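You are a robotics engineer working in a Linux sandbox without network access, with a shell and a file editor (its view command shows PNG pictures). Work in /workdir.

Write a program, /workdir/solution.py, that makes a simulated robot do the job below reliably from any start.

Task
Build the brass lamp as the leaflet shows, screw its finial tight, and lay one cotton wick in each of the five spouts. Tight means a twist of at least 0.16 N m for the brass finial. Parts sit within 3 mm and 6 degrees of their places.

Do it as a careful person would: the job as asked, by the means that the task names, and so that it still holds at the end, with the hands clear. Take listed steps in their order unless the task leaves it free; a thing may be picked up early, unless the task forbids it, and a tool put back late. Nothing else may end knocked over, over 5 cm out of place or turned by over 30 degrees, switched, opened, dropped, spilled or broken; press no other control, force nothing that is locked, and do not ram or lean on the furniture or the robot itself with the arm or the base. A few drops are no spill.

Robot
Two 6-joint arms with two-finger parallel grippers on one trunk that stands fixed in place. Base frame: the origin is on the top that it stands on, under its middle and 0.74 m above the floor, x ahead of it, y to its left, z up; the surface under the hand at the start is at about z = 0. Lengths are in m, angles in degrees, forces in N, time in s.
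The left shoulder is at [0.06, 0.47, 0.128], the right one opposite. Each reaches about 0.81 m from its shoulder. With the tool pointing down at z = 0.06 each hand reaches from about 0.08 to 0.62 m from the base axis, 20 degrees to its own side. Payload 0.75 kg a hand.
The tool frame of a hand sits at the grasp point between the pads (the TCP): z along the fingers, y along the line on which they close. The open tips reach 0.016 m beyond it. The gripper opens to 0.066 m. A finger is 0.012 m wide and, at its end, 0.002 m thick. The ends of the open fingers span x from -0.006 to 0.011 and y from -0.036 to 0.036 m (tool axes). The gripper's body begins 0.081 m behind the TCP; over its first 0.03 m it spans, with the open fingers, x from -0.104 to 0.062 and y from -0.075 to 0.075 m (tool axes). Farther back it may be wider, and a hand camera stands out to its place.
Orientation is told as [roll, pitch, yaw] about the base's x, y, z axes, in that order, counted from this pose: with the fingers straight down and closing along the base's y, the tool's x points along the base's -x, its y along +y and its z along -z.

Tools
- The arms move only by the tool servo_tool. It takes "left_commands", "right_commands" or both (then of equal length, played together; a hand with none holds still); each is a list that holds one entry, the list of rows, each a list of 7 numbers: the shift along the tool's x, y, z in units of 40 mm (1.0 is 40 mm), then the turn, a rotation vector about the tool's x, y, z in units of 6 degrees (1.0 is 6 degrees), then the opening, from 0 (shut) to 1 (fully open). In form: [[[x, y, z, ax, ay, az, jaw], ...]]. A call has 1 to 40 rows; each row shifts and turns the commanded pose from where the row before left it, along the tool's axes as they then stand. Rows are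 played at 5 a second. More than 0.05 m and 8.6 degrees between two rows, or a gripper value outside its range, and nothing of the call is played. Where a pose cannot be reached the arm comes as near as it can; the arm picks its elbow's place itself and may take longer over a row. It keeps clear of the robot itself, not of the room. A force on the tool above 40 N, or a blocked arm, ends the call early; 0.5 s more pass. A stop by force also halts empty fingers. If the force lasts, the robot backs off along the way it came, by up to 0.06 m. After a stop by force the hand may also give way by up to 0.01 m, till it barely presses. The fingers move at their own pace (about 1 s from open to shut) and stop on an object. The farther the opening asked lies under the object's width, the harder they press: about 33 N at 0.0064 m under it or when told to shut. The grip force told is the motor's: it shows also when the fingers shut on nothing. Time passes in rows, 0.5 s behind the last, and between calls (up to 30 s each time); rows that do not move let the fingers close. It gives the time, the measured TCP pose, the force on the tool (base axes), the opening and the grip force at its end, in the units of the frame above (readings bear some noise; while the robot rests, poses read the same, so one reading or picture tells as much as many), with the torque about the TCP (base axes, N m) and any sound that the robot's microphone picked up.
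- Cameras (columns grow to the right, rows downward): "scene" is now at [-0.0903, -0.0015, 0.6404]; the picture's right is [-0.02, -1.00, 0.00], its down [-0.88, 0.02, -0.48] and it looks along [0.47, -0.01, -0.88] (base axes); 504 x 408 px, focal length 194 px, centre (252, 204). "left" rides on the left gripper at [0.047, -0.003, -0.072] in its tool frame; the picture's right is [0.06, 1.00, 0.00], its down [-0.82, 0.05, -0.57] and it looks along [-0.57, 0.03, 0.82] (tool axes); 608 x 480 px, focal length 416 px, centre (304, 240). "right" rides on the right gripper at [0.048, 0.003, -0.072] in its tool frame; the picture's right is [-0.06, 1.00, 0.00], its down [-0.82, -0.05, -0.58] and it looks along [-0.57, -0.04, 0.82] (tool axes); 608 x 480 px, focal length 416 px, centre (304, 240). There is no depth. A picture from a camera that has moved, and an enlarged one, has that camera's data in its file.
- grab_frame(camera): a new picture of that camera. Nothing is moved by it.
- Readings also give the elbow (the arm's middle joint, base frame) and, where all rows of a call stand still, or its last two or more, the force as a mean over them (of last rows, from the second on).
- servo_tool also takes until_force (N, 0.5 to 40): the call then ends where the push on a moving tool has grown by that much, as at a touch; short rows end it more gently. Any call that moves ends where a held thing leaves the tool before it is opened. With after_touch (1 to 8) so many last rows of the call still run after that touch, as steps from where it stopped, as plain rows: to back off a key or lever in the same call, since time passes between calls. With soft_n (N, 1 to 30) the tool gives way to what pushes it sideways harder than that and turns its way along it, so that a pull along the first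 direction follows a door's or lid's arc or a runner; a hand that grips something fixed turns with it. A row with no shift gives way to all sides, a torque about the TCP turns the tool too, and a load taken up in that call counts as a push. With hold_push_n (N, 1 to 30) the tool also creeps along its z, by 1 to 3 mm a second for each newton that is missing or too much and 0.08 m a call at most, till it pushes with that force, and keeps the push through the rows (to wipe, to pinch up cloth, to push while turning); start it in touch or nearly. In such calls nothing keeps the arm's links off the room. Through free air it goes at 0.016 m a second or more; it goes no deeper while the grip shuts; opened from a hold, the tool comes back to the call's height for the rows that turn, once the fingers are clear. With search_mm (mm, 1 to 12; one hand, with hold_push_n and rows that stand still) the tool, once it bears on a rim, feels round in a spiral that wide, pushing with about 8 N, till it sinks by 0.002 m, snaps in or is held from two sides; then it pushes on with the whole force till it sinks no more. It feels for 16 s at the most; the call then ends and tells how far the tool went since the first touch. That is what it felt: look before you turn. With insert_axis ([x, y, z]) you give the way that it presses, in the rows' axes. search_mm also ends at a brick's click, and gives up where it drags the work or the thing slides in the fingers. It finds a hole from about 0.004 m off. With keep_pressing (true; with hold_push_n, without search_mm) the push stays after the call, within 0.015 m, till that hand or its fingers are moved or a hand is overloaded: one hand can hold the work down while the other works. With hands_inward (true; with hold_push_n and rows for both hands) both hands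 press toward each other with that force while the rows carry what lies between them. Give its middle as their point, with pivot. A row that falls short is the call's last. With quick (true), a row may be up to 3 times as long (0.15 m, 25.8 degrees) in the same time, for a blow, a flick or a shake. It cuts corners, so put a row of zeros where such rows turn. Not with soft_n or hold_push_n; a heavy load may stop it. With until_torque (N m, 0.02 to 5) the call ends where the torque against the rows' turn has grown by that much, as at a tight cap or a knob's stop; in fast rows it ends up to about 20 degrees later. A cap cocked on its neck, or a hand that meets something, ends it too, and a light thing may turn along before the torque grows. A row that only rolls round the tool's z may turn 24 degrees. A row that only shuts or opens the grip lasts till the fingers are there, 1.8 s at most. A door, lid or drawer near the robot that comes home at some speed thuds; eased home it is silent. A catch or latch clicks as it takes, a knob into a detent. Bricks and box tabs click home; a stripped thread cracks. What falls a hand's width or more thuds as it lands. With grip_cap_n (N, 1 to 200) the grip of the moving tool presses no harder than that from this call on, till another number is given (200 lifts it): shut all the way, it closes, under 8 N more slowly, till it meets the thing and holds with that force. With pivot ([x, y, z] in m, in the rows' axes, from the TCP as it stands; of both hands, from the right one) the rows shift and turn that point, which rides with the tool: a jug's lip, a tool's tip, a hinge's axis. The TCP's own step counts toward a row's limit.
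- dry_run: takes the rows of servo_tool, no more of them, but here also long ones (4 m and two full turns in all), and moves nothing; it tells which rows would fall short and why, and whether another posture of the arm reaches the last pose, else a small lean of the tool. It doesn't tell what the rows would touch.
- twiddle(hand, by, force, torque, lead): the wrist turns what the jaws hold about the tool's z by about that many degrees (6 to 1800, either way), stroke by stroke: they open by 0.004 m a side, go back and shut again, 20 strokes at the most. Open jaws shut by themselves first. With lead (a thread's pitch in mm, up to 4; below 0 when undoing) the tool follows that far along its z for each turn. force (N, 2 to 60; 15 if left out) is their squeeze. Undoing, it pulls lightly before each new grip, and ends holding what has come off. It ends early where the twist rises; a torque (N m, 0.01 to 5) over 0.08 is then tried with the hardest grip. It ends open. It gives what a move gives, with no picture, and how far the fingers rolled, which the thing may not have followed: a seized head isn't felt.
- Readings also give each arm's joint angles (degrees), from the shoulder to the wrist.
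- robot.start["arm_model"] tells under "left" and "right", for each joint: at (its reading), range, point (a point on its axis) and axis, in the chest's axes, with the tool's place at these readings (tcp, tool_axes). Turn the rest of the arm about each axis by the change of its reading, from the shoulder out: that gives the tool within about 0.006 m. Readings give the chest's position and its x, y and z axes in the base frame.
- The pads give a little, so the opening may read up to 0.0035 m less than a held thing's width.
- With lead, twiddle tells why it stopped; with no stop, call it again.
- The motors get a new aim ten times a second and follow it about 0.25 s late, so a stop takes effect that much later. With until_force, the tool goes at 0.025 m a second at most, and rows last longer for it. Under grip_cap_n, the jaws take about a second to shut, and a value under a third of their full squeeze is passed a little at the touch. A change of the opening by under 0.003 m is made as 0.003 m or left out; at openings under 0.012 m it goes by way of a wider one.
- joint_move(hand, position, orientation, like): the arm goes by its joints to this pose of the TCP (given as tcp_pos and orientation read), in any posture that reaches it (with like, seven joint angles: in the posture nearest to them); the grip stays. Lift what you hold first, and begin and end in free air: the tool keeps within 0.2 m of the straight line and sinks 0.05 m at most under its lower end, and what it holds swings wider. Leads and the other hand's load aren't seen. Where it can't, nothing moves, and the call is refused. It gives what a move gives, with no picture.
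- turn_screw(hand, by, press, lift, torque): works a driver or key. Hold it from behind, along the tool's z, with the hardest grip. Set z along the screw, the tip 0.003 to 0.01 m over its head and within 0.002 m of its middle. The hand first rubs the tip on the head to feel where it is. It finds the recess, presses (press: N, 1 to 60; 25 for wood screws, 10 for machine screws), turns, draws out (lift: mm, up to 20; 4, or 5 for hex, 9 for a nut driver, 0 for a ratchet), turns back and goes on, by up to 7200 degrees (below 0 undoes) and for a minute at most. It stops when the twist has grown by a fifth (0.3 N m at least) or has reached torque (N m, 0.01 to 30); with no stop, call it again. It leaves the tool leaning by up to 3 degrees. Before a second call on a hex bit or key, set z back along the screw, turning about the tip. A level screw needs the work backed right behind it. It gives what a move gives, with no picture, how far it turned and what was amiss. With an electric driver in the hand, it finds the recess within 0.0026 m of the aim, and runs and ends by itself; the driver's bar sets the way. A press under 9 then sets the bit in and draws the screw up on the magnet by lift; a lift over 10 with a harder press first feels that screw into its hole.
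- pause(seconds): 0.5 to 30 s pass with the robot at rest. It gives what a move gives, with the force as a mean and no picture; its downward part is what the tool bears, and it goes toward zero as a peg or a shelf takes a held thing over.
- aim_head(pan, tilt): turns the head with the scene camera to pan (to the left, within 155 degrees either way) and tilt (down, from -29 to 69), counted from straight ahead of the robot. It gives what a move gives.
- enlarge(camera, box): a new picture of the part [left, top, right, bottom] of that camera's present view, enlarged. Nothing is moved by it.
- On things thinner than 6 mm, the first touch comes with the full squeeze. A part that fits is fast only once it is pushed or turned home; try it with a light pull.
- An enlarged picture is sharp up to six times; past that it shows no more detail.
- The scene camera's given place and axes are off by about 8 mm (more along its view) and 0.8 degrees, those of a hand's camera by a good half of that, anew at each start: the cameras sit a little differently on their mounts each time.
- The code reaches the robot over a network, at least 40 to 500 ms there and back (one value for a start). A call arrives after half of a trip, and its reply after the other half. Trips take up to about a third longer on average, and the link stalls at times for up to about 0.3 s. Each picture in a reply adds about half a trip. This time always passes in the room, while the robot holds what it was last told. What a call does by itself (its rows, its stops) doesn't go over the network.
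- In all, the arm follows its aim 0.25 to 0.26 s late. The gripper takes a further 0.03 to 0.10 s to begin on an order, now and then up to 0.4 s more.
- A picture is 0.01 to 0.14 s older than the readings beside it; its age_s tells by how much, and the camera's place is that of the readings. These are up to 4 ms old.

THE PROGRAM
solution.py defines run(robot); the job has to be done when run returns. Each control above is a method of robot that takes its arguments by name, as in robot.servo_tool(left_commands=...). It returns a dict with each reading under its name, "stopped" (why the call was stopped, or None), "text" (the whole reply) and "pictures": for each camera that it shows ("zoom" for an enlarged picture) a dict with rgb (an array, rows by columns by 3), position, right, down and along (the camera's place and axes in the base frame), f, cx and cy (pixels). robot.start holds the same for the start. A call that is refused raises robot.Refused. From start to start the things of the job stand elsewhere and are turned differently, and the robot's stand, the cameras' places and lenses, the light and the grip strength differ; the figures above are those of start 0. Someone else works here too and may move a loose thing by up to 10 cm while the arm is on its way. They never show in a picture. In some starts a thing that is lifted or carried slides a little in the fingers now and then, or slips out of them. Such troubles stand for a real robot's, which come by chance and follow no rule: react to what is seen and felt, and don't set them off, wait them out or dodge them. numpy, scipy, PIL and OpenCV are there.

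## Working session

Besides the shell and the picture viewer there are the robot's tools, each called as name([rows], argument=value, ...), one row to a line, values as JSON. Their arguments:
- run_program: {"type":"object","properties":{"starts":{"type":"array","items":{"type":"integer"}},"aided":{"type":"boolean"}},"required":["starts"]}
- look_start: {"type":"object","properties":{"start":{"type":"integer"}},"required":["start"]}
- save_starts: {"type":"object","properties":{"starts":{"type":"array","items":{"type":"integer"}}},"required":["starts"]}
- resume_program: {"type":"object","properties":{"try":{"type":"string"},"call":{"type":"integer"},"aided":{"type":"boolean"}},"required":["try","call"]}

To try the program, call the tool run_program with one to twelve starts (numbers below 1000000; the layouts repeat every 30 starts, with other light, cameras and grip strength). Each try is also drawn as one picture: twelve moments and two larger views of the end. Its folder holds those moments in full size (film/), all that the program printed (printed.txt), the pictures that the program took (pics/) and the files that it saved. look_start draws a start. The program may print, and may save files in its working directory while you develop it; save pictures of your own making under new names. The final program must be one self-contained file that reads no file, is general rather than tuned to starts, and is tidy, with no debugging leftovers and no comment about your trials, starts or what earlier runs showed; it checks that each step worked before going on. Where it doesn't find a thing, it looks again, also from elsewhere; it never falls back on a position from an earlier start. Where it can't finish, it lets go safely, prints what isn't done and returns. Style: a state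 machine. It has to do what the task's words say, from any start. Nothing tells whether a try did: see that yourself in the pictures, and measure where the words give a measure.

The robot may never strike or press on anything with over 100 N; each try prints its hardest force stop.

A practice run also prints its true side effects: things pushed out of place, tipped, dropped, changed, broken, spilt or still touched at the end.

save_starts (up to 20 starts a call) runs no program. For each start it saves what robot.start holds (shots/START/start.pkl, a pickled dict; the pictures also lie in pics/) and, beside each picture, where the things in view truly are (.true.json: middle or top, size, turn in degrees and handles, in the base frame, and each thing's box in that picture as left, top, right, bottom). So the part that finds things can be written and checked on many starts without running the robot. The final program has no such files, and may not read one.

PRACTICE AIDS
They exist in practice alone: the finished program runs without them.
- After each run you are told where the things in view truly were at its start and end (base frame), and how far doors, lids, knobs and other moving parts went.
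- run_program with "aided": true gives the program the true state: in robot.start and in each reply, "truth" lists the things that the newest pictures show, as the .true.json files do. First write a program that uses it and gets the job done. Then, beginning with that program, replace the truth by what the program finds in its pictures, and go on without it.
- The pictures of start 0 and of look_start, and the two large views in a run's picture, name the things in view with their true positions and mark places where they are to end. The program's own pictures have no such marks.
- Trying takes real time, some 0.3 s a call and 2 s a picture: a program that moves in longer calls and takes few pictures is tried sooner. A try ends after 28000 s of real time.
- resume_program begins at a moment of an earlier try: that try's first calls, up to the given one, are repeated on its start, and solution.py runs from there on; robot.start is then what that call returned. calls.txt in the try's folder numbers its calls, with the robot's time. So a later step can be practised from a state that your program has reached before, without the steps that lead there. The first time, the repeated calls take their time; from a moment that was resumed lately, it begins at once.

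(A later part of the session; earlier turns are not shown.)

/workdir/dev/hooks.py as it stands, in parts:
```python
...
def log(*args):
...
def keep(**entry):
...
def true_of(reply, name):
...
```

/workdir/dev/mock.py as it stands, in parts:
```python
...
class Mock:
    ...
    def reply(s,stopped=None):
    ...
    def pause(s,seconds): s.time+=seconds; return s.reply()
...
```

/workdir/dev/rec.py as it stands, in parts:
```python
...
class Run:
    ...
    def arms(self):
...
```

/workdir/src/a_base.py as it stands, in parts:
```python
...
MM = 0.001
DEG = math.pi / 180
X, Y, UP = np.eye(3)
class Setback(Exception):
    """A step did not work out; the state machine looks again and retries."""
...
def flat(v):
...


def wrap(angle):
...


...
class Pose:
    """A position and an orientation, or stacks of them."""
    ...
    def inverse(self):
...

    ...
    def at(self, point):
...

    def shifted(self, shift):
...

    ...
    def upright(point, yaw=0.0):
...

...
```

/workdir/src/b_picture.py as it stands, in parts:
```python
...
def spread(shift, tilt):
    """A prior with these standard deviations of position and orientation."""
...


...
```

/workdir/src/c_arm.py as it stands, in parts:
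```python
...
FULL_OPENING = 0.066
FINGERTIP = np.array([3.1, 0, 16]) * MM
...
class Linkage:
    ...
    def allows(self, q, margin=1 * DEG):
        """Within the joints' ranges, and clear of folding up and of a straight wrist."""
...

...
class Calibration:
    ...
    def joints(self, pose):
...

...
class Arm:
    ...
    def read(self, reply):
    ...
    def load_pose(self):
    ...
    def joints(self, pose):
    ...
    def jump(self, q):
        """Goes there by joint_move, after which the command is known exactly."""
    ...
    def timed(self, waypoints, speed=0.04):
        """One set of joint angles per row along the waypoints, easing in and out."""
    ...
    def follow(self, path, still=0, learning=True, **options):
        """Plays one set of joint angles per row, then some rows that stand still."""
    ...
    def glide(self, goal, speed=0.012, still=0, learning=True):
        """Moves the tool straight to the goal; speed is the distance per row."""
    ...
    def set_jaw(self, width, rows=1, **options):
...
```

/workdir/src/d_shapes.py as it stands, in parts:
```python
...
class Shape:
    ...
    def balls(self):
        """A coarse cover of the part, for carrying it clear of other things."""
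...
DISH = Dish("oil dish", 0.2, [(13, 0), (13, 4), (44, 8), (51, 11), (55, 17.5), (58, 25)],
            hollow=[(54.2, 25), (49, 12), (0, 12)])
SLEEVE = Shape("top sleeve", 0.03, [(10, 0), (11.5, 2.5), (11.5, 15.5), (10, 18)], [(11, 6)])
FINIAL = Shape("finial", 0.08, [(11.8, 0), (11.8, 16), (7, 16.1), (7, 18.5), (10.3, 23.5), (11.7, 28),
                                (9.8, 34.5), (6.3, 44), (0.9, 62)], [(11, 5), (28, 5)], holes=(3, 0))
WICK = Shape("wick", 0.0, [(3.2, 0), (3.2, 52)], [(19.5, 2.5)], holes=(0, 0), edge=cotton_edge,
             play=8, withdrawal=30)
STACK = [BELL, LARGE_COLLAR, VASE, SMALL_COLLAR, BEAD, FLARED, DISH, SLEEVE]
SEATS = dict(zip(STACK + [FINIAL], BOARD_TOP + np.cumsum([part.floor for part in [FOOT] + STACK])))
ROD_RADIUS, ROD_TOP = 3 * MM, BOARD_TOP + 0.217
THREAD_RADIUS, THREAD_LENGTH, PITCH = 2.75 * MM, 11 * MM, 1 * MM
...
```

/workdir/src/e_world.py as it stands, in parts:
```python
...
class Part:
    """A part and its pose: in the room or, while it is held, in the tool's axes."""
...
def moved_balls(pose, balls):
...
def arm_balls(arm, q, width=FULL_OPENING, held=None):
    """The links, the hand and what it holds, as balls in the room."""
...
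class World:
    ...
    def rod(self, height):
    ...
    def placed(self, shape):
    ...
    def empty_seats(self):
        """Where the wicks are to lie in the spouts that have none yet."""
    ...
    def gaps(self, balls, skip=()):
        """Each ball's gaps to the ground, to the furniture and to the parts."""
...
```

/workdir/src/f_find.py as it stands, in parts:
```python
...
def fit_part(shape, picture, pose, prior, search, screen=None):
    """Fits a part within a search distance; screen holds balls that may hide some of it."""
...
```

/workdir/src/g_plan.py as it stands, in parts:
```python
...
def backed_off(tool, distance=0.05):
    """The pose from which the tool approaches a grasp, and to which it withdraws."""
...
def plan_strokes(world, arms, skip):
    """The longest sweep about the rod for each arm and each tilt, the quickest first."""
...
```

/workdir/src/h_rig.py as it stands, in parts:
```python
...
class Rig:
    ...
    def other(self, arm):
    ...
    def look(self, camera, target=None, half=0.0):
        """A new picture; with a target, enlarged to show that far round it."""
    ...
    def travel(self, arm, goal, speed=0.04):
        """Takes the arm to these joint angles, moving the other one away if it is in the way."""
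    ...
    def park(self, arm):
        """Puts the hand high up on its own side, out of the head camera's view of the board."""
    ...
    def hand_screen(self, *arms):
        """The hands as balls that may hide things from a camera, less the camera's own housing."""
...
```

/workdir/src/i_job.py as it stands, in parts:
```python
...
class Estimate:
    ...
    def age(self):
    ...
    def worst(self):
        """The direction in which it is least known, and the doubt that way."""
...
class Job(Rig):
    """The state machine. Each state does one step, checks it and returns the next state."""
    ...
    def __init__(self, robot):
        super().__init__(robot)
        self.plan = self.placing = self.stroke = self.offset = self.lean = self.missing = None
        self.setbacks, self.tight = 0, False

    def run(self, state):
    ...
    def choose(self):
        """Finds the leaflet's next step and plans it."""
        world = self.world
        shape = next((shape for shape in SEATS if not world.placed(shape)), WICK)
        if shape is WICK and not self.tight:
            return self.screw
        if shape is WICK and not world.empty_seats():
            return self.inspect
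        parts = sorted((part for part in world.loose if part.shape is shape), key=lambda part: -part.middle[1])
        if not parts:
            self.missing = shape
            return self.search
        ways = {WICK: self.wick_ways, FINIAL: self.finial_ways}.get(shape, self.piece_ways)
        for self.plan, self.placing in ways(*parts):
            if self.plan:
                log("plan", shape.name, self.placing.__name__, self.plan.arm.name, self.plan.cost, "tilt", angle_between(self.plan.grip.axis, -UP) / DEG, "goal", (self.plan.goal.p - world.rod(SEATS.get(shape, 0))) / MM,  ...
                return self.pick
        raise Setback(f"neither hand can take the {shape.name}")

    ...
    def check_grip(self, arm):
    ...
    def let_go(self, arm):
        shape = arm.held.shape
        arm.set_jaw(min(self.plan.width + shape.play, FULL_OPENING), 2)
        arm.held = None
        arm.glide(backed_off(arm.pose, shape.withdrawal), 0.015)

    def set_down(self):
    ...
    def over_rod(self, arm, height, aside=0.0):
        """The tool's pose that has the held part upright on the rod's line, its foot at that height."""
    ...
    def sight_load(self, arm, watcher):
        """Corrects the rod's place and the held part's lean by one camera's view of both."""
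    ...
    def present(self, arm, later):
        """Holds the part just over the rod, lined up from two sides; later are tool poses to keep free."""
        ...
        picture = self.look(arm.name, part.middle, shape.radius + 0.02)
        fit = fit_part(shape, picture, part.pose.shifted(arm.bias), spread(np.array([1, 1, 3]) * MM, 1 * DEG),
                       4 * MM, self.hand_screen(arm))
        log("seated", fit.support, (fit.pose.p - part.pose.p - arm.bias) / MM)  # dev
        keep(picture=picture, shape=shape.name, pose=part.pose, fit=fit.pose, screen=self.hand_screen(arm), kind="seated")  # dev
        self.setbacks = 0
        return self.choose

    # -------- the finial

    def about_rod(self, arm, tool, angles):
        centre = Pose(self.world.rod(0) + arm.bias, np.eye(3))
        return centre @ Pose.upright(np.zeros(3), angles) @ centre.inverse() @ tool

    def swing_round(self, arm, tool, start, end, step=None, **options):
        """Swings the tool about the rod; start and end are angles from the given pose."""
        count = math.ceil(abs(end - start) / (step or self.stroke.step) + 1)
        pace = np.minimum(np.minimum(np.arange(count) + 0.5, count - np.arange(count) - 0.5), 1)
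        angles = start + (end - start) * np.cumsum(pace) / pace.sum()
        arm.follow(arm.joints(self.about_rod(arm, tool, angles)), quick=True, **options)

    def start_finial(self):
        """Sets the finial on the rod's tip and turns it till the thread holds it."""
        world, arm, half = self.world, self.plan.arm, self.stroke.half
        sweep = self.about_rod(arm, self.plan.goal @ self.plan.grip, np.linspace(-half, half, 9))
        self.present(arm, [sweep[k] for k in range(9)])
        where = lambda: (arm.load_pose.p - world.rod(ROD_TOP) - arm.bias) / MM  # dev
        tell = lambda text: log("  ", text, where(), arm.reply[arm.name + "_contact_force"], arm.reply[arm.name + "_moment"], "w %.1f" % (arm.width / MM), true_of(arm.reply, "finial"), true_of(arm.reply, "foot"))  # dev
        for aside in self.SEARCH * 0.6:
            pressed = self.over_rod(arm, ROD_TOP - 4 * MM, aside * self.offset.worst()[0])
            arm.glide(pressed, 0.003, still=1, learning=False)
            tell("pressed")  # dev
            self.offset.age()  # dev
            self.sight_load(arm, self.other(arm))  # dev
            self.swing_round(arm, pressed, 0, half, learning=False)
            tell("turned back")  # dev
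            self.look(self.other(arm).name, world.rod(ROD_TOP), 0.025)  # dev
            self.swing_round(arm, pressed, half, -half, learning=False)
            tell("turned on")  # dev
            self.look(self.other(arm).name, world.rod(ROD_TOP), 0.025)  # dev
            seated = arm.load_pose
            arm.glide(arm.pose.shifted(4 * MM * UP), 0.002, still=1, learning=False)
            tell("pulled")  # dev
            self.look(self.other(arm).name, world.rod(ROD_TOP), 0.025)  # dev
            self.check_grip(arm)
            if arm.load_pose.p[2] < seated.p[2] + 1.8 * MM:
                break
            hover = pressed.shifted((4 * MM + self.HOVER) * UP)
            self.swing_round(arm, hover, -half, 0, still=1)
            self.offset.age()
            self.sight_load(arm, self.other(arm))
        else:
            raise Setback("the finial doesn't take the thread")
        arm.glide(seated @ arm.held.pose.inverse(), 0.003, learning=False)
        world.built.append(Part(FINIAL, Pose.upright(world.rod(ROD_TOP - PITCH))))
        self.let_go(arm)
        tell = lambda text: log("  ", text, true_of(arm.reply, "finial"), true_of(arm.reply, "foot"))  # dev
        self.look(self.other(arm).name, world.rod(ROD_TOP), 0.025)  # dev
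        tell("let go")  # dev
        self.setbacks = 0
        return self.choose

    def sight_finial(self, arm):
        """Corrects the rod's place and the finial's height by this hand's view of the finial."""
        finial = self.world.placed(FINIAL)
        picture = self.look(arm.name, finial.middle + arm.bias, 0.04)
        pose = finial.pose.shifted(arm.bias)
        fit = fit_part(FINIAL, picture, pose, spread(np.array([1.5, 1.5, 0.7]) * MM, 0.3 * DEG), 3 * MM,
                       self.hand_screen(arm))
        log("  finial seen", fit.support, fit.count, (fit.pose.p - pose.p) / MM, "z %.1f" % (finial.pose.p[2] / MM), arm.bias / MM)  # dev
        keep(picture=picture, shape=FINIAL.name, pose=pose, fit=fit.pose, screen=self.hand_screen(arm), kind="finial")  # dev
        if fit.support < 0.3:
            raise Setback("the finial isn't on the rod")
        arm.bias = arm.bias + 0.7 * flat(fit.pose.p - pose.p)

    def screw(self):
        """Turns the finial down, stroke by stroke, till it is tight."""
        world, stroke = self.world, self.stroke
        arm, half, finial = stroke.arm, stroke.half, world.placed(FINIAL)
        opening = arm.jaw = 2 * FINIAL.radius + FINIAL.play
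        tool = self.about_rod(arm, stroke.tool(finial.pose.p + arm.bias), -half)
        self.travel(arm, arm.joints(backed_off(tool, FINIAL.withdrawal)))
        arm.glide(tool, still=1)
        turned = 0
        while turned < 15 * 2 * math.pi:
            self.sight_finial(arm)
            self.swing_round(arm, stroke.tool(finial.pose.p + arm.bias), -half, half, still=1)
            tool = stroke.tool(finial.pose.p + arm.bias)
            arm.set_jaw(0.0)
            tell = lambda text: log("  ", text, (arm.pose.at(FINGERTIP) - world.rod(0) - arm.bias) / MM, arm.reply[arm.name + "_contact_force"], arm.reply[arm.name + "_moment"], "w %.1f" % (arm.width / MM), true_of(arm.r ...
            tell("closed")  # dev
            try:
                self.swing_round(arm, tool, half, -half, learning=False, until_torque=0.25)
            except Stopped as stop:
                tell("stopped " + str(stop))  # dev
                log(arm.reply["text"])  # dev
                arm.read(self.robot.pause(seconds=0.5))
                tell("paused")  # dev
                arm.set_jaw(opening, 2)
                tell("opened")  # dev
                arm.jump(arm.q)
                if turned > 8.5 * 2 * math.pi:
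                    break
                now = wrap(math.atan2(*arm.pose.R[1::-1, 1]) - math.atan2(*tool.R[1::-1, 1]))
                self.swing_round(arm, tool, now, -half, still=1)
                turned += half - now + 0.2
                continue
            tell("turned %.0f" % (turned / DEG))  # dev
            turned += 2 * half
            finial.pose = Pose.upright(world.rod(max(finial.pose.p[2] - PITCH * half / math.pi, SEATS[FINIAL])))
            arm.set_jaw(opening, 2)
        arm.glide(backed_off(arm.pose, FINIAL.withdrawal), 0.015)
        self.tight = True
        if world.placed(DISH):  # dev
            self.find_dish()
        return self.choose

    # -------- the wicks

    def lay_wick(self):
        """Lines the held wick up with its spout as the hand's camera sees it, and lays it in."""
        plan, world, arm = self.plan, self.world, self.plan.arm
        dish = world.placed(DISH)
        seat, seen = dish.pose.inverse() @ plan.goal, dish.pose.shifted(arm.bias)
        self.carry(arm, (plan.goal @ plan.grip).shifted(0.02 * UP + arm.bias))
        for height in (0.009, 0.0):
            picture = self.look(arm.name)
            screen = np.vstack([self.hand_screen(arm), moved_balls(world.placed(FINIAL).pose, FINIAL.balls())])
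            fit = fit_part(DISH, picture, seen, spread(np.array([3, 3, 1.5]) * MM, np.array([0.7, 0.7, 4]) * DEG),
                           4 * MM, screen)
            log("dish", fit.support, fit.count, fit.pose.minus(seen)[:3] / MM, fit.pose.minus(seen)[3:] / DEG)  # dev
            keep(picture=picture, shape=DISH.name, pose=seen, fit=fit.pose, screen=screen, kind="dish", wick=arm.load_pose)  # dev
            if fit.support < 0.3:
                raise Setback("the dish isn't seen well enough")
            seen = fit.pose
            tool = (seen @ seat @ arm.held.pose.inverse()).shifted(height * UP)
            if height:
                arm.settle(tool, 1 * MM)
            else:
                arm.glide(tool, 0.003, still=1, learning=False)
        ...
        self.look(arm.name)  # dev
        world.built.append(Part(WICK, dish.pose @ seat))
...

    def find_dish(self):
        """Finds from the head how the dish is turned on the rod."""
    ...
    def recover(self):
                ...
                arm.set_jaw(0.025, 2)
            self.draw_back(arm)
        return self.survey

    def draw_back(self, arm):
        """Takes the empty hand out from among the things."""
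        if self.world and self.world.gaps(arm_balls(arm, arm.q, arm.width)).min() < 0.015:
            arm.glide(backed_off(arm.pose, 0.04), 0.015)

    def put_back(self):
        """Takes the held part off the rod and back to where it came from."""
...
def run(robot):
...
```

```bash
cd /workdir && python - <<'E'
s=open('src/i_job.py').read()
a=s.index("    # -------- the finial"); b=s.index("    # -------- the wicks")
new='''    # -------- the finial

    def about_rod(self, arm, tool, angles):
        centre = Pose(self.world.rod(0) + arm.bias, np.eye(3))
        return centre @ Pose.upright(np.zeros(3), angles) @ centre.inverse() @ tool

    def swing_round(self, arm, tool, end, step=None, **options):
        """Swings the hand about the rod, till it is that angle from the given tool pose."""
        start = wrap(math.atan2(*arm.pose.R[1::-1, 1]) - math.atan2(*tool.R[1::-1, 1]))
        count = math.ceil(abs(end - start) / (step or self.stroke.step) + 1)
        pace = np.minimum(np.minimum(np.arange(count) + 0.5, count - np.arange(count) - 0.5), 1)
        angles = start + (end - start) * np.cumsum(pace) / pace.sum()
        arm.follow(arm.joints(self.about_rod(arm, tool, angles)), quick=True, **options)

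    def tell(self, arm, text):  # dev
        log("  ", text, ((arm.load_pose.p if arm.held else arm.pose.at(FINGERTIP)) - self.world.rod(ROD_TOP) - arm.bias) / MM, arm.reply[arm.name + "_contact_force"], arm.reply[arm.name + "_moment"], "w %.1f" % (arm.width / MM), true_of(arm.reply, "finial"), true_of(arm.reply, "foot"))  # dev
  # dev
    def start_finial(self):
        """Sets the finial on the rod's tip and turns it till the thread holds it."""
        world, arm, half = self.world, self.plan.arm, self.stroke.half
        sweep = self.about_rod(arm, self.plan.goal @ self.plan.grip, np.linspace(-half, half, 9))
        self.present(arm, [sweep[k] for k in range(9)])
        for aside in self.SEARCH * 0.6:
            pressed = self.over_rod(arm, ROD_TOP - 4 * MM, aside * self.offset.worst()[0])
            arm.glide(pressed, 0.003, still=1, learning=False)
            self.tell(arm, "pressed")  # dev
            self.look(self.other(arm).name, world.rod(ROD_TOP), 0.025)  # dev
            self.swing_round(arm, pressed, half, learning=False)
            self.tell(arm, "turned back")  # dev
            self.look(self.other(arm).name, world.rod(ROD_TOP), 0.025)  # dev
            self.swing_round(arm, pressed, -half, learning=False)
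            self.tell(arm, "turned on")  # dev
            self.look(self.other(arm).name, world.rod(ROD_TOP), 0.025)  # dev
            seated = arm.pose
            arm.glide(seated.shifted(4 * MM * UP), 0.002, still=1, learning=False)
            self.tell(arm, "pulled")  # dev
            self.look(self.other(arm).name, world.rod(ROD_TOP), 0.025)  # dev
            self.check_grip(arm)
            if arm.pose.p[2] < seated.p[2] + 1.8 * MM:
                break
            self.swing_round(arm, pressed.shifted((4 * MM + self.HOVER) * UP), 0, still=1)
            self.offset.age()
            self.sight_load(arm, self.other(arm))
        else:
            raise Setback("the finial doesn't take the thread")
        arm.glide(seated, 0.003, learning=False)
        world.built.append(Part(FINIAL, Pose.upright(world.rod(ROD_TOP - PITCH))))
        arm.set_jaw(2 * FINIAL.radius + FINIAL.play, 2)
        arm.held, self.setbacks, self.turned = None, 0, 0.0
        self.look(self.other(arm).name, world.rod(ROD_TOP), 0.025)  # dev
        self.tell(arm, "let go")  # dev
        return self.screw

    def reach_finial(self):
        """Brings an open hand round the finial that sits on the rod."""
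        world, finial = self.world, self.world.placed(FINIAL)
        for self.stroke in plan_strokes(world, self.arms.values(), [finial]):
            arm = self.stroke.arm
            self.park(self.other(arm))
            arm.jaw = FULL_OPENING
            self.travel(arm, arm.joints(self.stroke.tool(finial.pose.p + arm.bias)), 0.02)
            arm.set_jaw(2 * FINIAL.radius + FINIAL.play)
            return self.screw
        raise Setback("neither hand can turn the finial")

    def sight_finial(self, arm):
        """Corrects the rod's place and the finial's height by this hand's view of the finial."""
        finial = self.world.placed(FINIAL)
        picture = self.look(arm.name, finial.middle + arm.bias, 0.04)
        pose = finial.pose.shifted(arm.bias)
        fit = fit_part(FINIAL, picture, pose, spread(np.array([1.5, 1.5, 0.7]) * MM, 0.3 * DEG), 3 * MM,
                       self.hand_screen(arm))
        log("  finial seen", fit.support, fit.count, (fit.pose.p - pose.p) / MM, "z %.1f" % (finial.pose.p[2] / MM), arm.bias / MM)  # dev
        keep(picture=picture, shape=FINIAL.name, pose=pose, fit=fit.pose, screen=self.hand_screen(arm), kind="finial")  # dev
        if fit.support > 0.3:
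            arm.bias = arm.bias + 0.5 * flat(fit.pose.p - pose.p)

    def screw(self):
        """One stroke: the open fingers swing back, shut on the finial and turn it on."""
        world, stroke = self.world, self.stroke
        arm, finial = stroke.arm, world.placed(FINIAL)
        self.sight_finial(arm)
        tool = stroke.tool(finial.pose.p + arm.bias)
        self.swing_round(arm, tool, stroke.half, still=1)
        arm.set_jaw(0.0)
        self.tell(arm, "closed")  # dev
        if abs(arm.width - 2 * FINIAL.radius) > 4 * MM:
            raise Setback("the finial isn't between the fingers")
        try:
            self.swing_round(arm, tool, -stroke.half, learning=False, until_torque=0.25)
        except Stopped:
            self.tell(arm, "stopped")  # dev
            log(arm.reply["stopped"], "|", arm.reply["text"])  # dev
            arm.read(self.robot.pause(seconds=0.5))  # dev
            self.tell(arm, "paused")  # dev
            self.tight = self.turned > 9 * 2 * math.pi
        now = wrap(math.atan2(*arm.pose.R[1::-1, 1]) - math.atan2(*tool.R[1::-1, 1]))
        self.turned += stroke.half - now
        self.tell(arm, "turned %.0f" % (self.turned / DEG))  # dev
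        finial.pose = Pose.upright(world.rod(max(ROD_TOP - PITCH * (1 + self.turned / 2 / math.pi), SEATS[FINIAL])))
        arm.set_jaw(2 * FINIAL.radius + FINIAL.play, 2)
        if not arm.tracked:
            arm.jump(arm.q)
        if self.turned > 14 * 2 * math.pi:  # dev
            self.tight = True  # dev
        if not self.tight:
            return self.screw
        arm.jaw = FULL_OPENING
        self.swing_round(arm, tool, 0)
        if not world.placed(DISH):  # dev
            return None  # dev
        self.find_dish()
        return self.choose

'''
s=s[:a]+new+s[b:]
s=s.replace("            return self.screw\n        if shape is WICK and not world","            return self.reach_finial\n        if shape is WICK and not world")
s=s.replace("self.setbacks, self.tight = 0, False","self.setbacks, self.turned, self.tight = 0, 0.0, False")
s=s.replace('''            self.draw_back(arm)
        return self.survey

    def draw_back(self, arm):
        """Takes the empty hand out from among the things."""
        if self.world and self.world.gaps(arm_balls(arm, arm.q, arm.width)).min() < 0.015:
            arm.glide(backed_off(arm.pose, 0.04), 0.015)
''','''            if self.world and self.world.gaps(arm_balls(arm, arm.q, arm.width)).min() < 0.015:
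                self.draw_back(arm, 0.04)
        return self.survey
''')
s=s.replace('''        arm.glide(backed_off(arm.pose, shape.withdrawal), 0.015)
''','''        self.draw_back(arm, shape.withdrawal)

    def draw_back(self, arm, distance):
        """Draws the fingers back by that distance, or as far as the arm can."""
        path = arm.joints(backed_off(arm.pose, distance * np.linspace(0.1, 1, 10)[:, None]))
        path = path[np.cumprod(arm.linkage.allows(path)) > 0]
        if len(path):
            arm.follow(arm.timed(path, 0.015))
''')
open('src/i_job.py','w').write(s)
E
(OMP_NUM_THREADS=1 PICS=1 timeout 570 python dev/mock.py 0 > /tmp/m0.txt 2>&1 &  OMP_NUM_THREADS=1 timeout 570 python dev/mock.py 11 > /tmp/m11.txt 2>&1; wait); for f in /tmp/m0.txt /tmp/m11.txt; do grep -n "let go" -m1 -A600 $f | cut -c1-190 | grep -v "finial seen\|closed \[\|turned [0-9]\|STATE screw" | head -100; tail -5 $f; done
```

```text
250:[304   524]    let go [0.09 0.17 5.09] [0, 0, 0] [0, 0, 0] w 39.6 [] []
302-[368   649]    TEXT servo_tool []
303-[368   649]    stopped [ 0.33  0.18 -5.67] [0, 0, 0] [0, 0, 0] w 24.0 [] []
304-[368   649] the torque rose | 
305-[369   650]    paused [ 0.33  0.18 -5.67] [0, 0, 0] [0, 0, 0] w 24.0 [] []
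307-[375   663] dish from the head [0.29 0.25 0.26 0.31 0.4  0.7  0.7  0.7  0.45 0.32 0.3  0.3 ] [ 1.69 -0.   -2.64] [ 0.03  0.43 -0.3 ]
308-[375   663] STATE choose
309-[375   663] plan wick lay_wick right 1.66 tilt 85.00 goal [  0.74  19.99 204.7 ] [ 83.   9. 118.  -6.  53. -93.] [ 70.  32.  45.   2.  99. -17.]
310-[375   663] STATE pick
311-[377   670] close look [  3.01 -35.37   0.  ] 0.26
312-[377   670] close look [-1.1  -0.47  0.  ] 0.01
313-[379   673] at grasp [ 0.08 -0.02 -0.01]
314-[380   674] closed 5.70 6.40 25.00
315-[382   676] in hand 0.63 0.58 73 [ 0.54 -0.03 -0.35] [ 0.    0.05 -0.03] 5.70
316-[382   676] STATE lay_wick
317-[384   681] in hand 0.40 0.37 73 [ 0.47 -0.03 -0.32] [ 0.   -0.45 -0.04] 5.70
318-[385   681] dish 0.90 39 [ 0.13 -0.9  -0.42] [-0.54  0.07  0.07]
319-[386   683] wick at [-9.7  -0.01 27.4 ] [ 0.01 -0.21  0.79] [0, 0, 0]
320-[387   683] dish 0.93 25 [-0.   -0.15  0.29] [-0.43  0.1   0.06]
321-[388   685] wick at [-0.33 -0.2  25.91] [ 0.19 -0.14  0.31] [0, 0, 0]
322-  (mock wick miss [ 0.18 -0.28  0.84] )
323-[392   688] STATE choose
324-[392   688] plan wick lay_wick right 1.47 tilt 95.00 goal [ 68.49  19.49 213.73] [  78.    4.  124.    6.   53. -106.] [  68.   28.   51.   -4.   98. -129.]
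325-[392   688] STATE pick
326-[394   693] close look [-1.27 -0.57  0.  ] 0.02
327-[396   697] at grasp [-0.02 -0.01 -0.06]
328-[397   698] closed 5.70 6.40 25.00
329-[399   699] in hand 0.65 0.56 73 [ 0.64  0.02 -0.22] [-0.01  0.25 -0.06] 5.70
330-[399   699] STATE lay_wick
331-[401   704] in hand 0.97 0.97 72 [ 0.63  0.04 -0.28] [0.01 0.71 0.08] 5.70
332-[402   704] dish 0.43 64 [-0.18 -0.99 -0.79] [-0.2  -0.07  0.22]
333-[403   706] wick at [-9.46  0.1  24.44] [-0.08 -0.09  0.58] [0, 0, 0]
334-[404   706] dish 0.44 60 [ 0.09 -0.04  0.13] [-0.07  0.09  0.08]
335-[405   708] wick at [-0.35 -0.23 26.23] [-0.34  0.15  0.31] [0, 0, 0]
336-  (mock wick miss [-0.09  0.26  0.97] )
337-[409   710] STATE choose
338-[409   710] plan wick lay_wick right 1.65 tilt 95.00 goal [-18.78   6.88 204.7 ] [  74.   -1.  131.    6.   52. -110.] [ 68.  25.  57.  15.  98. -90.]
339-[409   710] STATE pick
340-[411   714] close look [  1.66 -35.58   0.  ] 0.30
341-[411   714] close look [-0.66 -0.7   0.  ] 0.04
342-[413   718] at grasp [0.02 0.09 0.05]
343-[414   719] closed 5.70 6.40 25.00
344-[416   720] in hand 0.54 0.52 71 [ 0.45 -0.05 -0.1 ] [0.   0.67 0.06] 5.70
345-[416   720] STATE lay_wick
346-[418   725] in hand 0.02 0.13 47 [-12.39  22.67 -12.69] [-1.27 24.82 22.72] 5.70
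347-[419   725] dish 0.87 32 [-0.18 -0.99 -0.96] [ 0.49 -0.43 -0.37]
348-[420   727] wick at [-9.61  0.03 27.61] [-0.01 -0.14  0.75] [0, 0, 0]
349-[421   727] dish 0.92 22 [-0.16 -0.04 -0.14] [-0.04  0.08 -0.  ]
350-[422   729] wick at [-0.33  0.09 26.13] [-0.1  -0.06  0.35] [0, 0, 0]
351-  (mock wick miss [-0.46 -0.06  0.51] )
352-[426   731] STATE choose
353-[426   731] plan wick lay_wick right 1.55 tilt 95.00 goal [ 39.7  -59.12 213.73] [  74.   -7.  138.    6.   51. -110.] [ 68.  23.  60.  -4. 100. -57.]
354-[426   731] STATE pick
355-[428   735] close look [-1.15 -0.8   0.  ] 0.05
356-[430   738] at grasp [ 0.03 -0.02  0.01]
357-[431   739] closed 5.70 6.40 25.00
358-[433   741] in hand 0.66 0.59 73 [ 0.76  0.07 -0.28] [0.01 0.63 0.1 ] 5.70
359-[433   741] STATE lay_wick
360-[435   745] in hand 0.96 0.96 73 [ 0.76  0.07 -0.32] [0.01 0.76 0.11] 5.70
361-[436   745] dish 0.46 63 [-0.02 -0.43 -0.77] [0.06 0.08 0.12]
362-[437   747] wick at [-9.73  0.14 24.15] [-0.03 -0.19  0.91] [0, 0, 0]
363-[438   747] dish 0.47 59 [-0.04 -0.02  0.01] [-0.01  0.13  0.08]
364-[439   749] wick at [-0.48  0.33 26.35] [-0.52  0.17  0.42] [0, 0, 0]
365-  (mock wick miss [-0.27 -0.06  1.02] )
366-[443   751] STATE choose
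367-[443   751] plan wick lay_wick right 2.21 tilt 95.00 goal [-43.95 -56.03 213.73] [  75.   -6.  138.    3.   59. -107.] [ 70.  21.  63.   2. 101.  18.]
368-[443   751] STATE pick
369-[445   755] close look [-1.11 -0.82  0.  ] 0.04
370-[447   759] at grasp [-0.03  0.06  0.04]
371-[448   760] closed 5.70 6.40 25.00
372-[450   761] in hand 0.66 0.60 72 [ 0.64  0.03 -0.04] [0.01 0.8  0.14] 5.70
373-[450   761] STATE lay_wick
374-[452   767] in hand 0.96 0.96 73 [ 0.66  0.02 -0.02] [0.01 0.44 0.08] 5.70
375-[453   767] dish 0.46 65 [ 0.37 -0.46 -0.83] [ 0.   -0.07  0.11]
376-[454   769] wick at [-9.41 -1.69 24.15] [-0.08 -0.14  0.75] [0, 0, 0]
377-[455   769] dish 0.43 62 [ 0.27  0.07 -0.05] [ 0.16 -0.09 -0.12]
378-[456   771] wick at [-0.29  0.08 25.87] [-0.15  0.03  0.3 ] [0, 0, 0]
379-  (mock wick miss [-0.19 -0.06  0.88] )
380-[460   774] STATE choose
381-[460   774] STATE inspect
382-[462   777] dish from the head [0.33 0.29 0.3  0.37 0.4  0.4  0.71 0.4  0.4  0.38 0.34 0.34] [ 1.67 -0.01 -2.63] [0.02 0.41 0.  ]
383-[462   777] STATE end
384-RESULT 0 built 14 tight True loose [] time 777 cpu 239 calls 462
[460   774] STATE choose
[460   774] STATE inspect
[462   777] dish from the head [0.33 0.29 0.3  0.37 0.4  0.4  0.71 0.4  0.4  0.38 0.34 0.34] [ 1.67 -0.01 -2.63] [0.02 0.41 0.  ]
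[462   777] STATE end
RESULT 0 built 14 tight True loose [] time 777 cpu 239 calls 462
212:[263   434]    let go [-0.62 -1.26  6.28] [0, 0, 0] [0, 0, 0] w 39.6 [] []
368-[457   706]    TEXT servo_tool []
369-[457   706]    stopped [ 0.42 -1.21 -5.09] [0, 0, 0] [0, 0, 0] w 24.0 [] []
370-[457   706] the torque rose | 
371-[458   706]    paused [ 0.42 -1.21 -5.09] [0, 0, 0] [0, 0, 0] w 24.0 [] []
373-[464   716] dish from the head [0.31 0.31 0.28 0.38 0.46 0.46 0.67 0.67 0.4  0.34 0.31 0.29] [ 2.16  0.1  -2.19] [ 0.03  0.44 -0.09]
374-[464   716] STATE choose
375-[464   716] plan wick lay_wick left 4.18 tilt 80.00 goal [ 16.16  11.79 204.7 ] [-72.  54.  41.   9.  82. -73.] [-50.  34.  41.  -1.  95.  95.]
376-[464   716] STATE pick
377-[466   722] close look [  1.86 -34.7    0.  ] 0.05
378-[466   722] close look [0.79 0.26 0.  ] 0.10
379-[468   726] at grasp [-0.03 -0.08  0.43]
380-[469   727] closed 5.70 6.40 25.00
381-[471   729] in hand 0.96 0.96 70 [ 1.46 -0.04 -0.28] [-0.01  0.62 -0.07] 5.70
382-[471   729] STATE lay_wick
383-[473   735] in hand 0.95 0.95 70 [ 1.46 -0.04 -0.27] [-0.01  0.62 -0.07] 5.70
384-[474   735] dish 0.57 51 [-0.17  0.41 -0.32] [ 0.06  0.21 -0.14]
385-[475   737] wick at [-9.17 -1.55 27.09] [-0.44 -0.27  0.35] [0, 0, 0]
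386-[476   737] dish 0.50 53 [-0.01  0.3   0.17] [ 0.6   0.17 -0.65]
387-[477   739] wick at [-0.51  0.02 26.16] [0.   0.12 0.52] [0, 0, 0]
388-  (mock wick miss [1.21 0.06 1.97] )
389-[481   742] STATE choose
390-[481   742] plan wick lay_wick left 4.14 tilt 75.00 goal [ -6.22  19.01 204.7 ] [-73.  52.  46.  12.  69. -78.] [-52.  29.  49.  -2.  97.  19.]
391-[481   742] STATE pick
392-[483   749] close look [  3.31 -34.67   0.  ] 0.50
393-[483   749] close look [1.   0.25 0.  ] 0.40
394-[485   752] at grasp [-0.16  0.5  -0.64]
395-[486   753] closed 5.95 6.40 25.00
396-[488   755] in hand 0.95 0.95 73 [ 1.54  0.57 -0.42] [-0.05  0.45 -0.19] 5.95
397-[488   755] STATE lay_wick
398-[490   761] in hand 0.94 0.94 73 [ 1.54  0.57 -0.42] [-0.05  0.47 -0.19] 5.95
399-[491   761] dish 0.46 70 [ 0.24  0.51 -0.41] [ 0.16  0.   -0.  ]
400-[492   763] wick at [-8.61 -1.45 27.39] [-0.01 -0.19 -0.17] [0, 0, 0]
401-[493   763] dish 0.41 64 [-0.26 -0.09 -0.27] [-0.01  0.5  -0.35]
402-[494   764] wick at [ 0.18  0.02 25.9 ] [ 0.04 -0.07 -0.19] [0, 0, 0]
403-  (mock wick miss [0.41 1.04 0.93] )
404-[498   767] STATE choose
405-[498   767] plan wick lay_wick right 3.57 tilt 95.00 goal [ 57.69 -41.74 213.73] [ 55.  16. 107.   5.  60.  53.] [55. 36. 40. -5. 84. 88.]
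406-[498   767] STATE pick
407-[500   771] close look [-0.92 -0.65 -0.  ] 0.20
408-[502   774] at grasp [ 0.05 -0.02 -0.05]
409-[503   775] closed 5.70 6.40 25.00
410-[505   777] in hand 0.96 0.96 71 [ 0.45 -0.02  0.24] [ 0.    1.05 -0.01] 5.70
411-[505   777] STATE lay_wick
412-[508   784] in hand 0.52 0.00 72 [ 0.47 -0.02 -0.03] [-0.    0.62 -0.  ] 5.70
413-[509   784] dish 0.59 30 [ 0.11  0.17 -0.64] [-0.12 -0.05  0.14]
414-[511   787] wick at [-8.33 -3.05 24.42] [0.02 0.02 0.  ] [0, 0, 0]
415-[512   787] dish 0.87 11 [-1.19  0.27  0.96] [-0.07 -0.24  0.88]
416-[513   789] wick at [-0.44 -0.04 25.86] [-0.01 -0.13  0.44] [0, 0, 0]
417-  (mock wick miss [-0.52  1.37  2.17] )
418-[517   791] STATE choose
419-[517   791] plan wick lay_wick right 3.56 tilt 80.00 goal [-20.    -0.04 204.7 ] [ 58.   8. 119. -11.  48.  65.] [57. 34. 44. 10. 85. 61.]
420-[517   791] STATE pick
421-[519   795] close look [ -0.64 -35.73   0.  ] 0.12
422-[519   795] close look [ 0.47 -0.94  0.  ] 0.22
423-[521   799] at grasp [ 0.1  -0.   -0.08]
424-[522   799] closed 5.70 6.40 25.00
425-[524   801] in hand 0.95 0.96 72 [ 2.14 -0.02 -0.04] [0.02 0.6  0.1 ] 5.70
426-[524   801] STATE lay_wick
427-[526   808] in hand 0.95 0.95 71 [ 2.15 -0.02 -0.04] [0.02 0.63 0.09] 5.70
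428-[527   808] dish 0.59 54 [ 0.24 -0.11 -0.75] [ 0.09 -0.07 -0.11]
429-[528   810] wick at [-9.17 -3.26 27.87] [-0.16 -0.08  0.92] [0, 0, 0]
430-[529   810] dish 0.48 62 [ 0.02 -0.11 -0.08] [-0.06  0.02 -0.09]
431-[530   812] wick at [-0.44 -0.11 26.09] [-0.02 -0.05  0.46] [0, 0, 0]
432-  (mock wick miss [-1.49  0.48  1.21] )
433-[534   815] STATE choose
434-[534   815] plan wick lay_wick right 2.23 tilt 65.00 goal [ -6.14 -19.03 204.7 ] [ 63.   2. 132. -36.  40.  90.] [ 55.  32.  46.   5.  88. -17.]
435-[534   815] STATE pick
436-[536   819] close look [-0.17 -1.2   0.  ] 0.23
437-[538   822] at grasp [ 0.07 -0.    0.01]
438-[539   823] closed 5.95 6.40 25.00
439-[541   825] in hand 0.96 0.96 79 [ 1.81 -0.09 -0.22] [0.03 0.31 0.06] 5.95
440-[541   825] STATE lay_wick
441-[543   829] in hand 0.93 0.92 79 [ 1.81 -0.09 -0.21] [0.03 0.31 0.06] 5.95
442-[544   829] dish 0.47 86 [ 0.01  0.3  -0.62] [0.37 0.06 0.14]
443-[545   831] wick at [-9.68  0.07 27.82] [ 0.04 -0.18  0.85] [0, 0, 0]
444-[546   831] dish 0.44 83 [-0.35 -0.16  0.02] [-0.18  0.01  0.09]
445-[547   833] wick at [-0.35  0.36 26.24] [ 0.3  -0.28  0.39] [0, 0, 0]
446-  (mock wick miss [-0.01 -1.31  0.96] )
447-[551   836] STATE choose
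448-[551   836] STATE inspect
449-[553   839] dish from the head [0.34 0.34 0.31 0.4  0.49 0.49 0.67 0.67 0.42 0.37 0.34 0.3 ] [ 2.15  0.1  -2.17] [0.03 0.44 0.  ]
450-[553   839] STATE end
451-RESULT 11 built 14 tight True loose [] time 840 cpu 155 calls 553
[551   836] STATE choose
[551   836] STATE inspect
[553   839] dish from the head [0.34 0.34 0.31 0.4  0.49 0.49 0.67 0.67 0.42 0.37 0.34 0.3 ] [ 2.15  0.1  -2.17] [0.03 0.44 0.  ]
[553   839] STATE end
RESULT 11 built 14 tight True loose [] time 840 cpu 155 calls 553
```

```bash
cd /workdir && python - <<'E'
s=open('src/i_job.py').read()
s=s.replace("screen = np.vstack([self.hand_screen(arm), moved_balls(world.placed(FINIAL).pose, FINIAL.balls())])","screen = np.vstack([self.hand_screen(arm), moved_balls(Pose.upright(world.rod(SEATS[FINIAL])), FINIAL.balls())])")
open('src/i_job.py','w').write(s)
E
cat > dev/ex8.py <<'E'
def main(job):
    x = round(job.robot.start["left_tcp_pos"][1], 3)
    mode = "bare" if x in (0.121, 0.137, 0.136, 0.21) else "wicks" if x in (0.343, 0.17, 0.215) else "full"
    log("MODE", mode)
    choose = Job.choose
    def chosen(self):
        w = self.world
        if mode == "bare":
            placed = w.placed
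            w.placed = lambda shape: True if shape in STACK else placed(shape)
            try: return choose(self)
            finally: del w.placed
        if mode == "wicks" and w.placed(SLEEVE) and w.empty_seats():
            if not getattr(self, "dish_found", 0): self.find_dish(); self.dish_found = 1
            placed, self.tight = w.placed, True
            w.placed = lambda shape: True if shape is FINIAL else placed(shape)
            try: return choose(self)
            finally: del w.placed; self.tight = False
        return choose(self)
    chosen.__name__ = "choose"
    Job.choose = chosen
    try: job.run(job.orient)
    finally: Job.choose = choose
E
(OMP_NUM_THREADS=1 timeout 570 python dev/mock.py dev/ex8.py 2 1 > /tmp/m0.txt 2>&1 &  OMP_NUM_THREADS=1 timeout 570 python dev/mock.py dev/ex8.py 13 18 > /tmp/m11.txt 2>&1; wait); grep -h "MODE\|Setback\|RESULT\|mock t\|Error\|plan " /tmp/m0.txt /tmp/m11.txt | cut -c1-190
```

```text
[  0     0] MODE bare
[ 40    88] plan finial set_down right 10.27 tilt 55.00 goal [-124.76  -29.91 -206.  ] [ 97.  29. 114. -72.  67. 155.] [ 86.  28. 106. -76.  51. -59.]
[ 53   113] plan finial start_finial left 1.88 tilt 15.00 goal [ 0.  0. 11.] [-68.  28.  90.  -1.  47.   3.] [-54.  31.  41.  -0.  93.   1.]
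ValueError: cannot convert float NaN to integer
RESULT 2 built 1 tight False loose ['bell piece', 'large collar', 'vase piece', 'small collar', 'stem bead', 'flared piece', 'top sleeve', 'oil dish', 'wick', 'wick', 'wick', 'wick', 'wick']
[  0     0] MODE full
[ 39    86] plan bell piece thread left 1.29 tilt 55.00 goal [0. 0. 1.] [ -52.   19.  119.   45.   82. -146.] [ -83.   29.   93.   54.   81. -123.]
[ 66   129] plan large collar thread left 0.86 tilt 55.00 goal [0. 0. 1.] [-66.  15. 117. -31.  64. 131.] [-39.  23. 102. -60.  72. 120.]
[ 88   165] plan vase piece thread left 0.66 tilt 35.00 goal [0. 0. 1.] [ -66.    9.  121.   46.   51. -105.] [-75.   9. 103.  38.  58. -83.]
[114   208] plan small collar thread left 1.09 tilt 30.00 goal [0. 0. 1.] [-68.   6. 131.   1.  73.   1.] [-75.  22.  80.  29.  87.  72.]
Setback: the small collar and the rod aren't seen well enough
[141   253] plan small collar thread left 1.09 tilt 30.00 goal [0. 0. 1.] [-68.   6. 131.   1.  73.   1.] [-75.  22.  80.  29.  87.  72.]
Setback: the small collar and the rod aren't seen well enough
[167   295] plan small collar thread left 1.09 tilt 30.00 goal [0. 0. 1.] [-68.   6. 131.   1.  73.   1.] [-75.  22.  80.  29.  87.  72.]
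Setback: the small collar and the rod aren't seen well enough
[193   336] plan small collar thread left 1.09 tilt 30.00 goal [0. 0. 1.] [-68.   6. 131.   1.  73.   1.] [-75.  22.  80.  29.  87.  72.]
Setback: the small collar and the rod aren't seen well enough
[219   378] plan small collar thread left 1.09 tilt 30.00 goal [0. 0. 1.] [-68.   6. 131.   1.  73.   1.] [-75.  22.  80.  29.  87.  72.]
Setback: the small collar and the rod aren't seen well enough
[245   419] plan small collar thread left 1.09 tilt 30.00 goal [0. 0. 1.] [-68.   6. 131.   1.  73.   1.] [-75.  22.  80.  29.  87.  72.]
Setback: the small collar and the rod aren't seen well enough
[271   461] plan small collar thread left 1.09 tilt 30.00 goal [0. 0. 1.] [-69.   6. 131.   1.  73.   1.] [-75.  22.  80.  29.  87.  72.]
Setback: the small collar and the rod aren't seen well enough
[297   503] plan small collar thread left 1.09 tilt 30.00 goal [0. 0. 1.] [-69.   6. 131.   1.  73.   1.] [-75.  22.  80.  29.  87.  72.]
Setback: the small collar and the rod aren't seen well enough
RESULT 1 built 3 tight False loose ['stem bead', 'flared piece', 'top sleeve', 'oil dish', 'finial', 'wick', 'wick', 'wick', 'wick', 'wick'] time 525 cpu 125 calls 312
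[  0     0] MODE wicks
[ 39    79] plan bell piece thread left 1.17 tilt 55.00 goal [0. 0. 1.] [ -51.   29.  101.   45.   87. -139.] [ -78.   40.   74.   55.   83. -114.]
[ 66   124] plan large collar thread left 1.46 tilt 55.00 goal [0. 0. 1.] [ -98.   21.  123.   55.   72. -144.] [ -78.   39.   73.   55.   84. -113.]
[ 89   161] plan vase piece thread left 0.61 tilt 35.00 goal [0. 0. 1.] [-58.  20. 103.  43.  51. -94.] [-70.  21.  86.  36.  60. -75.]
[115   200] plan small collar thread left 0.75 tilt 30.00 goal [0. 0. 1.] [ -75.   -1.  140.   36.   56. -129.] [-69.  21.  81.  29.  65. -68.]
[136   229] plan stem bead thread left 0.76 tilt 10.00 goal [0. 0. 1.] [-42.   1. 130.  -2.  39.  10.] [-58.  26.  66.  -2.  78.  12.]
[157   260] plan flared piece thread left 0.37 tilt 15.00 goal [0. 0. 1.] [-52.   8. 119.   2.  38.  -3.] [-59.  22.  68.   0.  76.   1.]
[178   288] plan oil dish thread right 0.51 tilt 23.51 goal [0. 0. 1.] [ 65.  21. 101. -26.  63.   8.] [ 72.  21.  66. -19.  79. -48.]
[201   326] plan top sleeve thread left 2.68 tilt 60.00 goal [0. 0. 1.] [-94.  17. 118.  44.  46.  55.] [-78.  15.  92.  64.  63. -94.]
[225   372] plan wick lay_wick right 1.47 tilt 70.00 goal [ 63.98  31.26 213.73] [ 78.  19. 105. -24.  54.  92.] [ 66.  34.  45. -19.  77.  40.]
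[242   393] plan wick lay_wick right 1.54 tilt 110.00 goal [ -2.8  19.8 204.7] [  57.   23.   98.   18.   71. -131.] [ 58.  35.  45.  19.  77. -41.]
[259   418] plan wick lay_wick right 3.15 tilt 105.00 goal [ 49.5  -51.19 213.73] [ 57.  16. 109.  14.  64.  50.] [ 57.  37.  37.   3.  96. 101.]
[276   441] plan wick lay_wick right 2.68 tilt 70.00 goal [-19.7    3.46 204.7 ] [ 72.   4. 128. -27.  45.  91.] [68. 35. 39. -8. 94. 80.]
[293   461] plan wick lay_wick right 2.04 tilt 70.00 goal [ -9.38 -17.67 204.7 ] [ 70.  -2. 135. -28.  43.  90.] [62. 29. 50.  0. 91. -0.]
[311   485] plan finial set_down left 3.63 tilt 65.00 goal [ -64.69  150.19 -206.  ] [ -67.   19.  109.  -25.   31. -108.] [ -82.   32.  104.   50.   92. -144.]
[324   508] plan finial start_finial left 1.57 tilt 10.00 goal [ 0.  0. 11.] [-58.   6. 123.   8.  43. -33.] [-59.  29.  45.   1.  97.  -2.]
RESULT 13 built 14 tight True loose [] time 747 cpu 171 calls 494
[  0     0] MODE full
[ 41    87] plan bell piece thread left 1.26 tilt 55.00 goal [0. 0. 1.] [ -44.   21.  116.   56.   74. -137.] [ -76.   30.   92.   57.   77. -120.]
Setback: the bell piece is no longer where it was
[ 49    96] plan bell piece thread left 1.26 tilt 55.00 goal [0. 0. 1.] [ -44.   21.  116.   56.   74. -137.] [ -76.   30.   92.   57.   77. -120.]
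Setback: the bell piece is no longer where it was
[ 57   106] plan bell piece thread left 1.26 tilt 55.00 goal [0. 0. 1.] [ -44.   21.  116.   56.   74. -137.] [ -76.   30.   92.   57.   77. -120.]
Setback: the bell piece is no longer where it was
[ 65   116] plan bell piece thread left 1.26 tilt 55.00 goal [0. 0. 1.] [ -44.   21.  116.   56.   74. -137.] [ -76.   30.   92.   57.   77. -120.]
Setback: the bell piece is no longer where it was
[ 73   125] plan bell piece thread left 1.26 tilt 55.00 goal [0. 0. 1.] [ -44.   21.  116.   56.   74. -137.] [ -76.   30.   92.   57.   77. -120.]
Setback: the bell piece is no longer where it was
[ 81   135] plan bell piece thread left 1.26 tilt 55.00 goal [0. 0. 1.] [ -44.   21.  116.   56.   74. -137.] [ -76.   30.   92.   57.   77. -120.]
Setback: the bell piece is no longer where it was
[ 89   144] plan bell piece thread left 1.26 tilt 55.00 goal [0. 0. 1.] [ -44.   21.  116.   56.   74. -137.] [ -76.   30.   92.   57.   77. -120.]
Setback: the bell piece is no longer where it was
[ 97   154] plan bell piece thread left 1.26 tilt 55.00 goal [0. 0. 1.] [ -44.   21.  116.   56.   74. -137.] [ -76.   30.   92.   57.   77. -120.]
Setback: the bell piece is no longer where it was
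RESULT 18 built 0 tight False loose ['bell piece', 'large collar', 'vase piece', 'small collar', 'stem bead', 'flared piece', 'top sleeve', 'oil dish', 'finial', 'wick', 'wick', 'wick', 'wic
```

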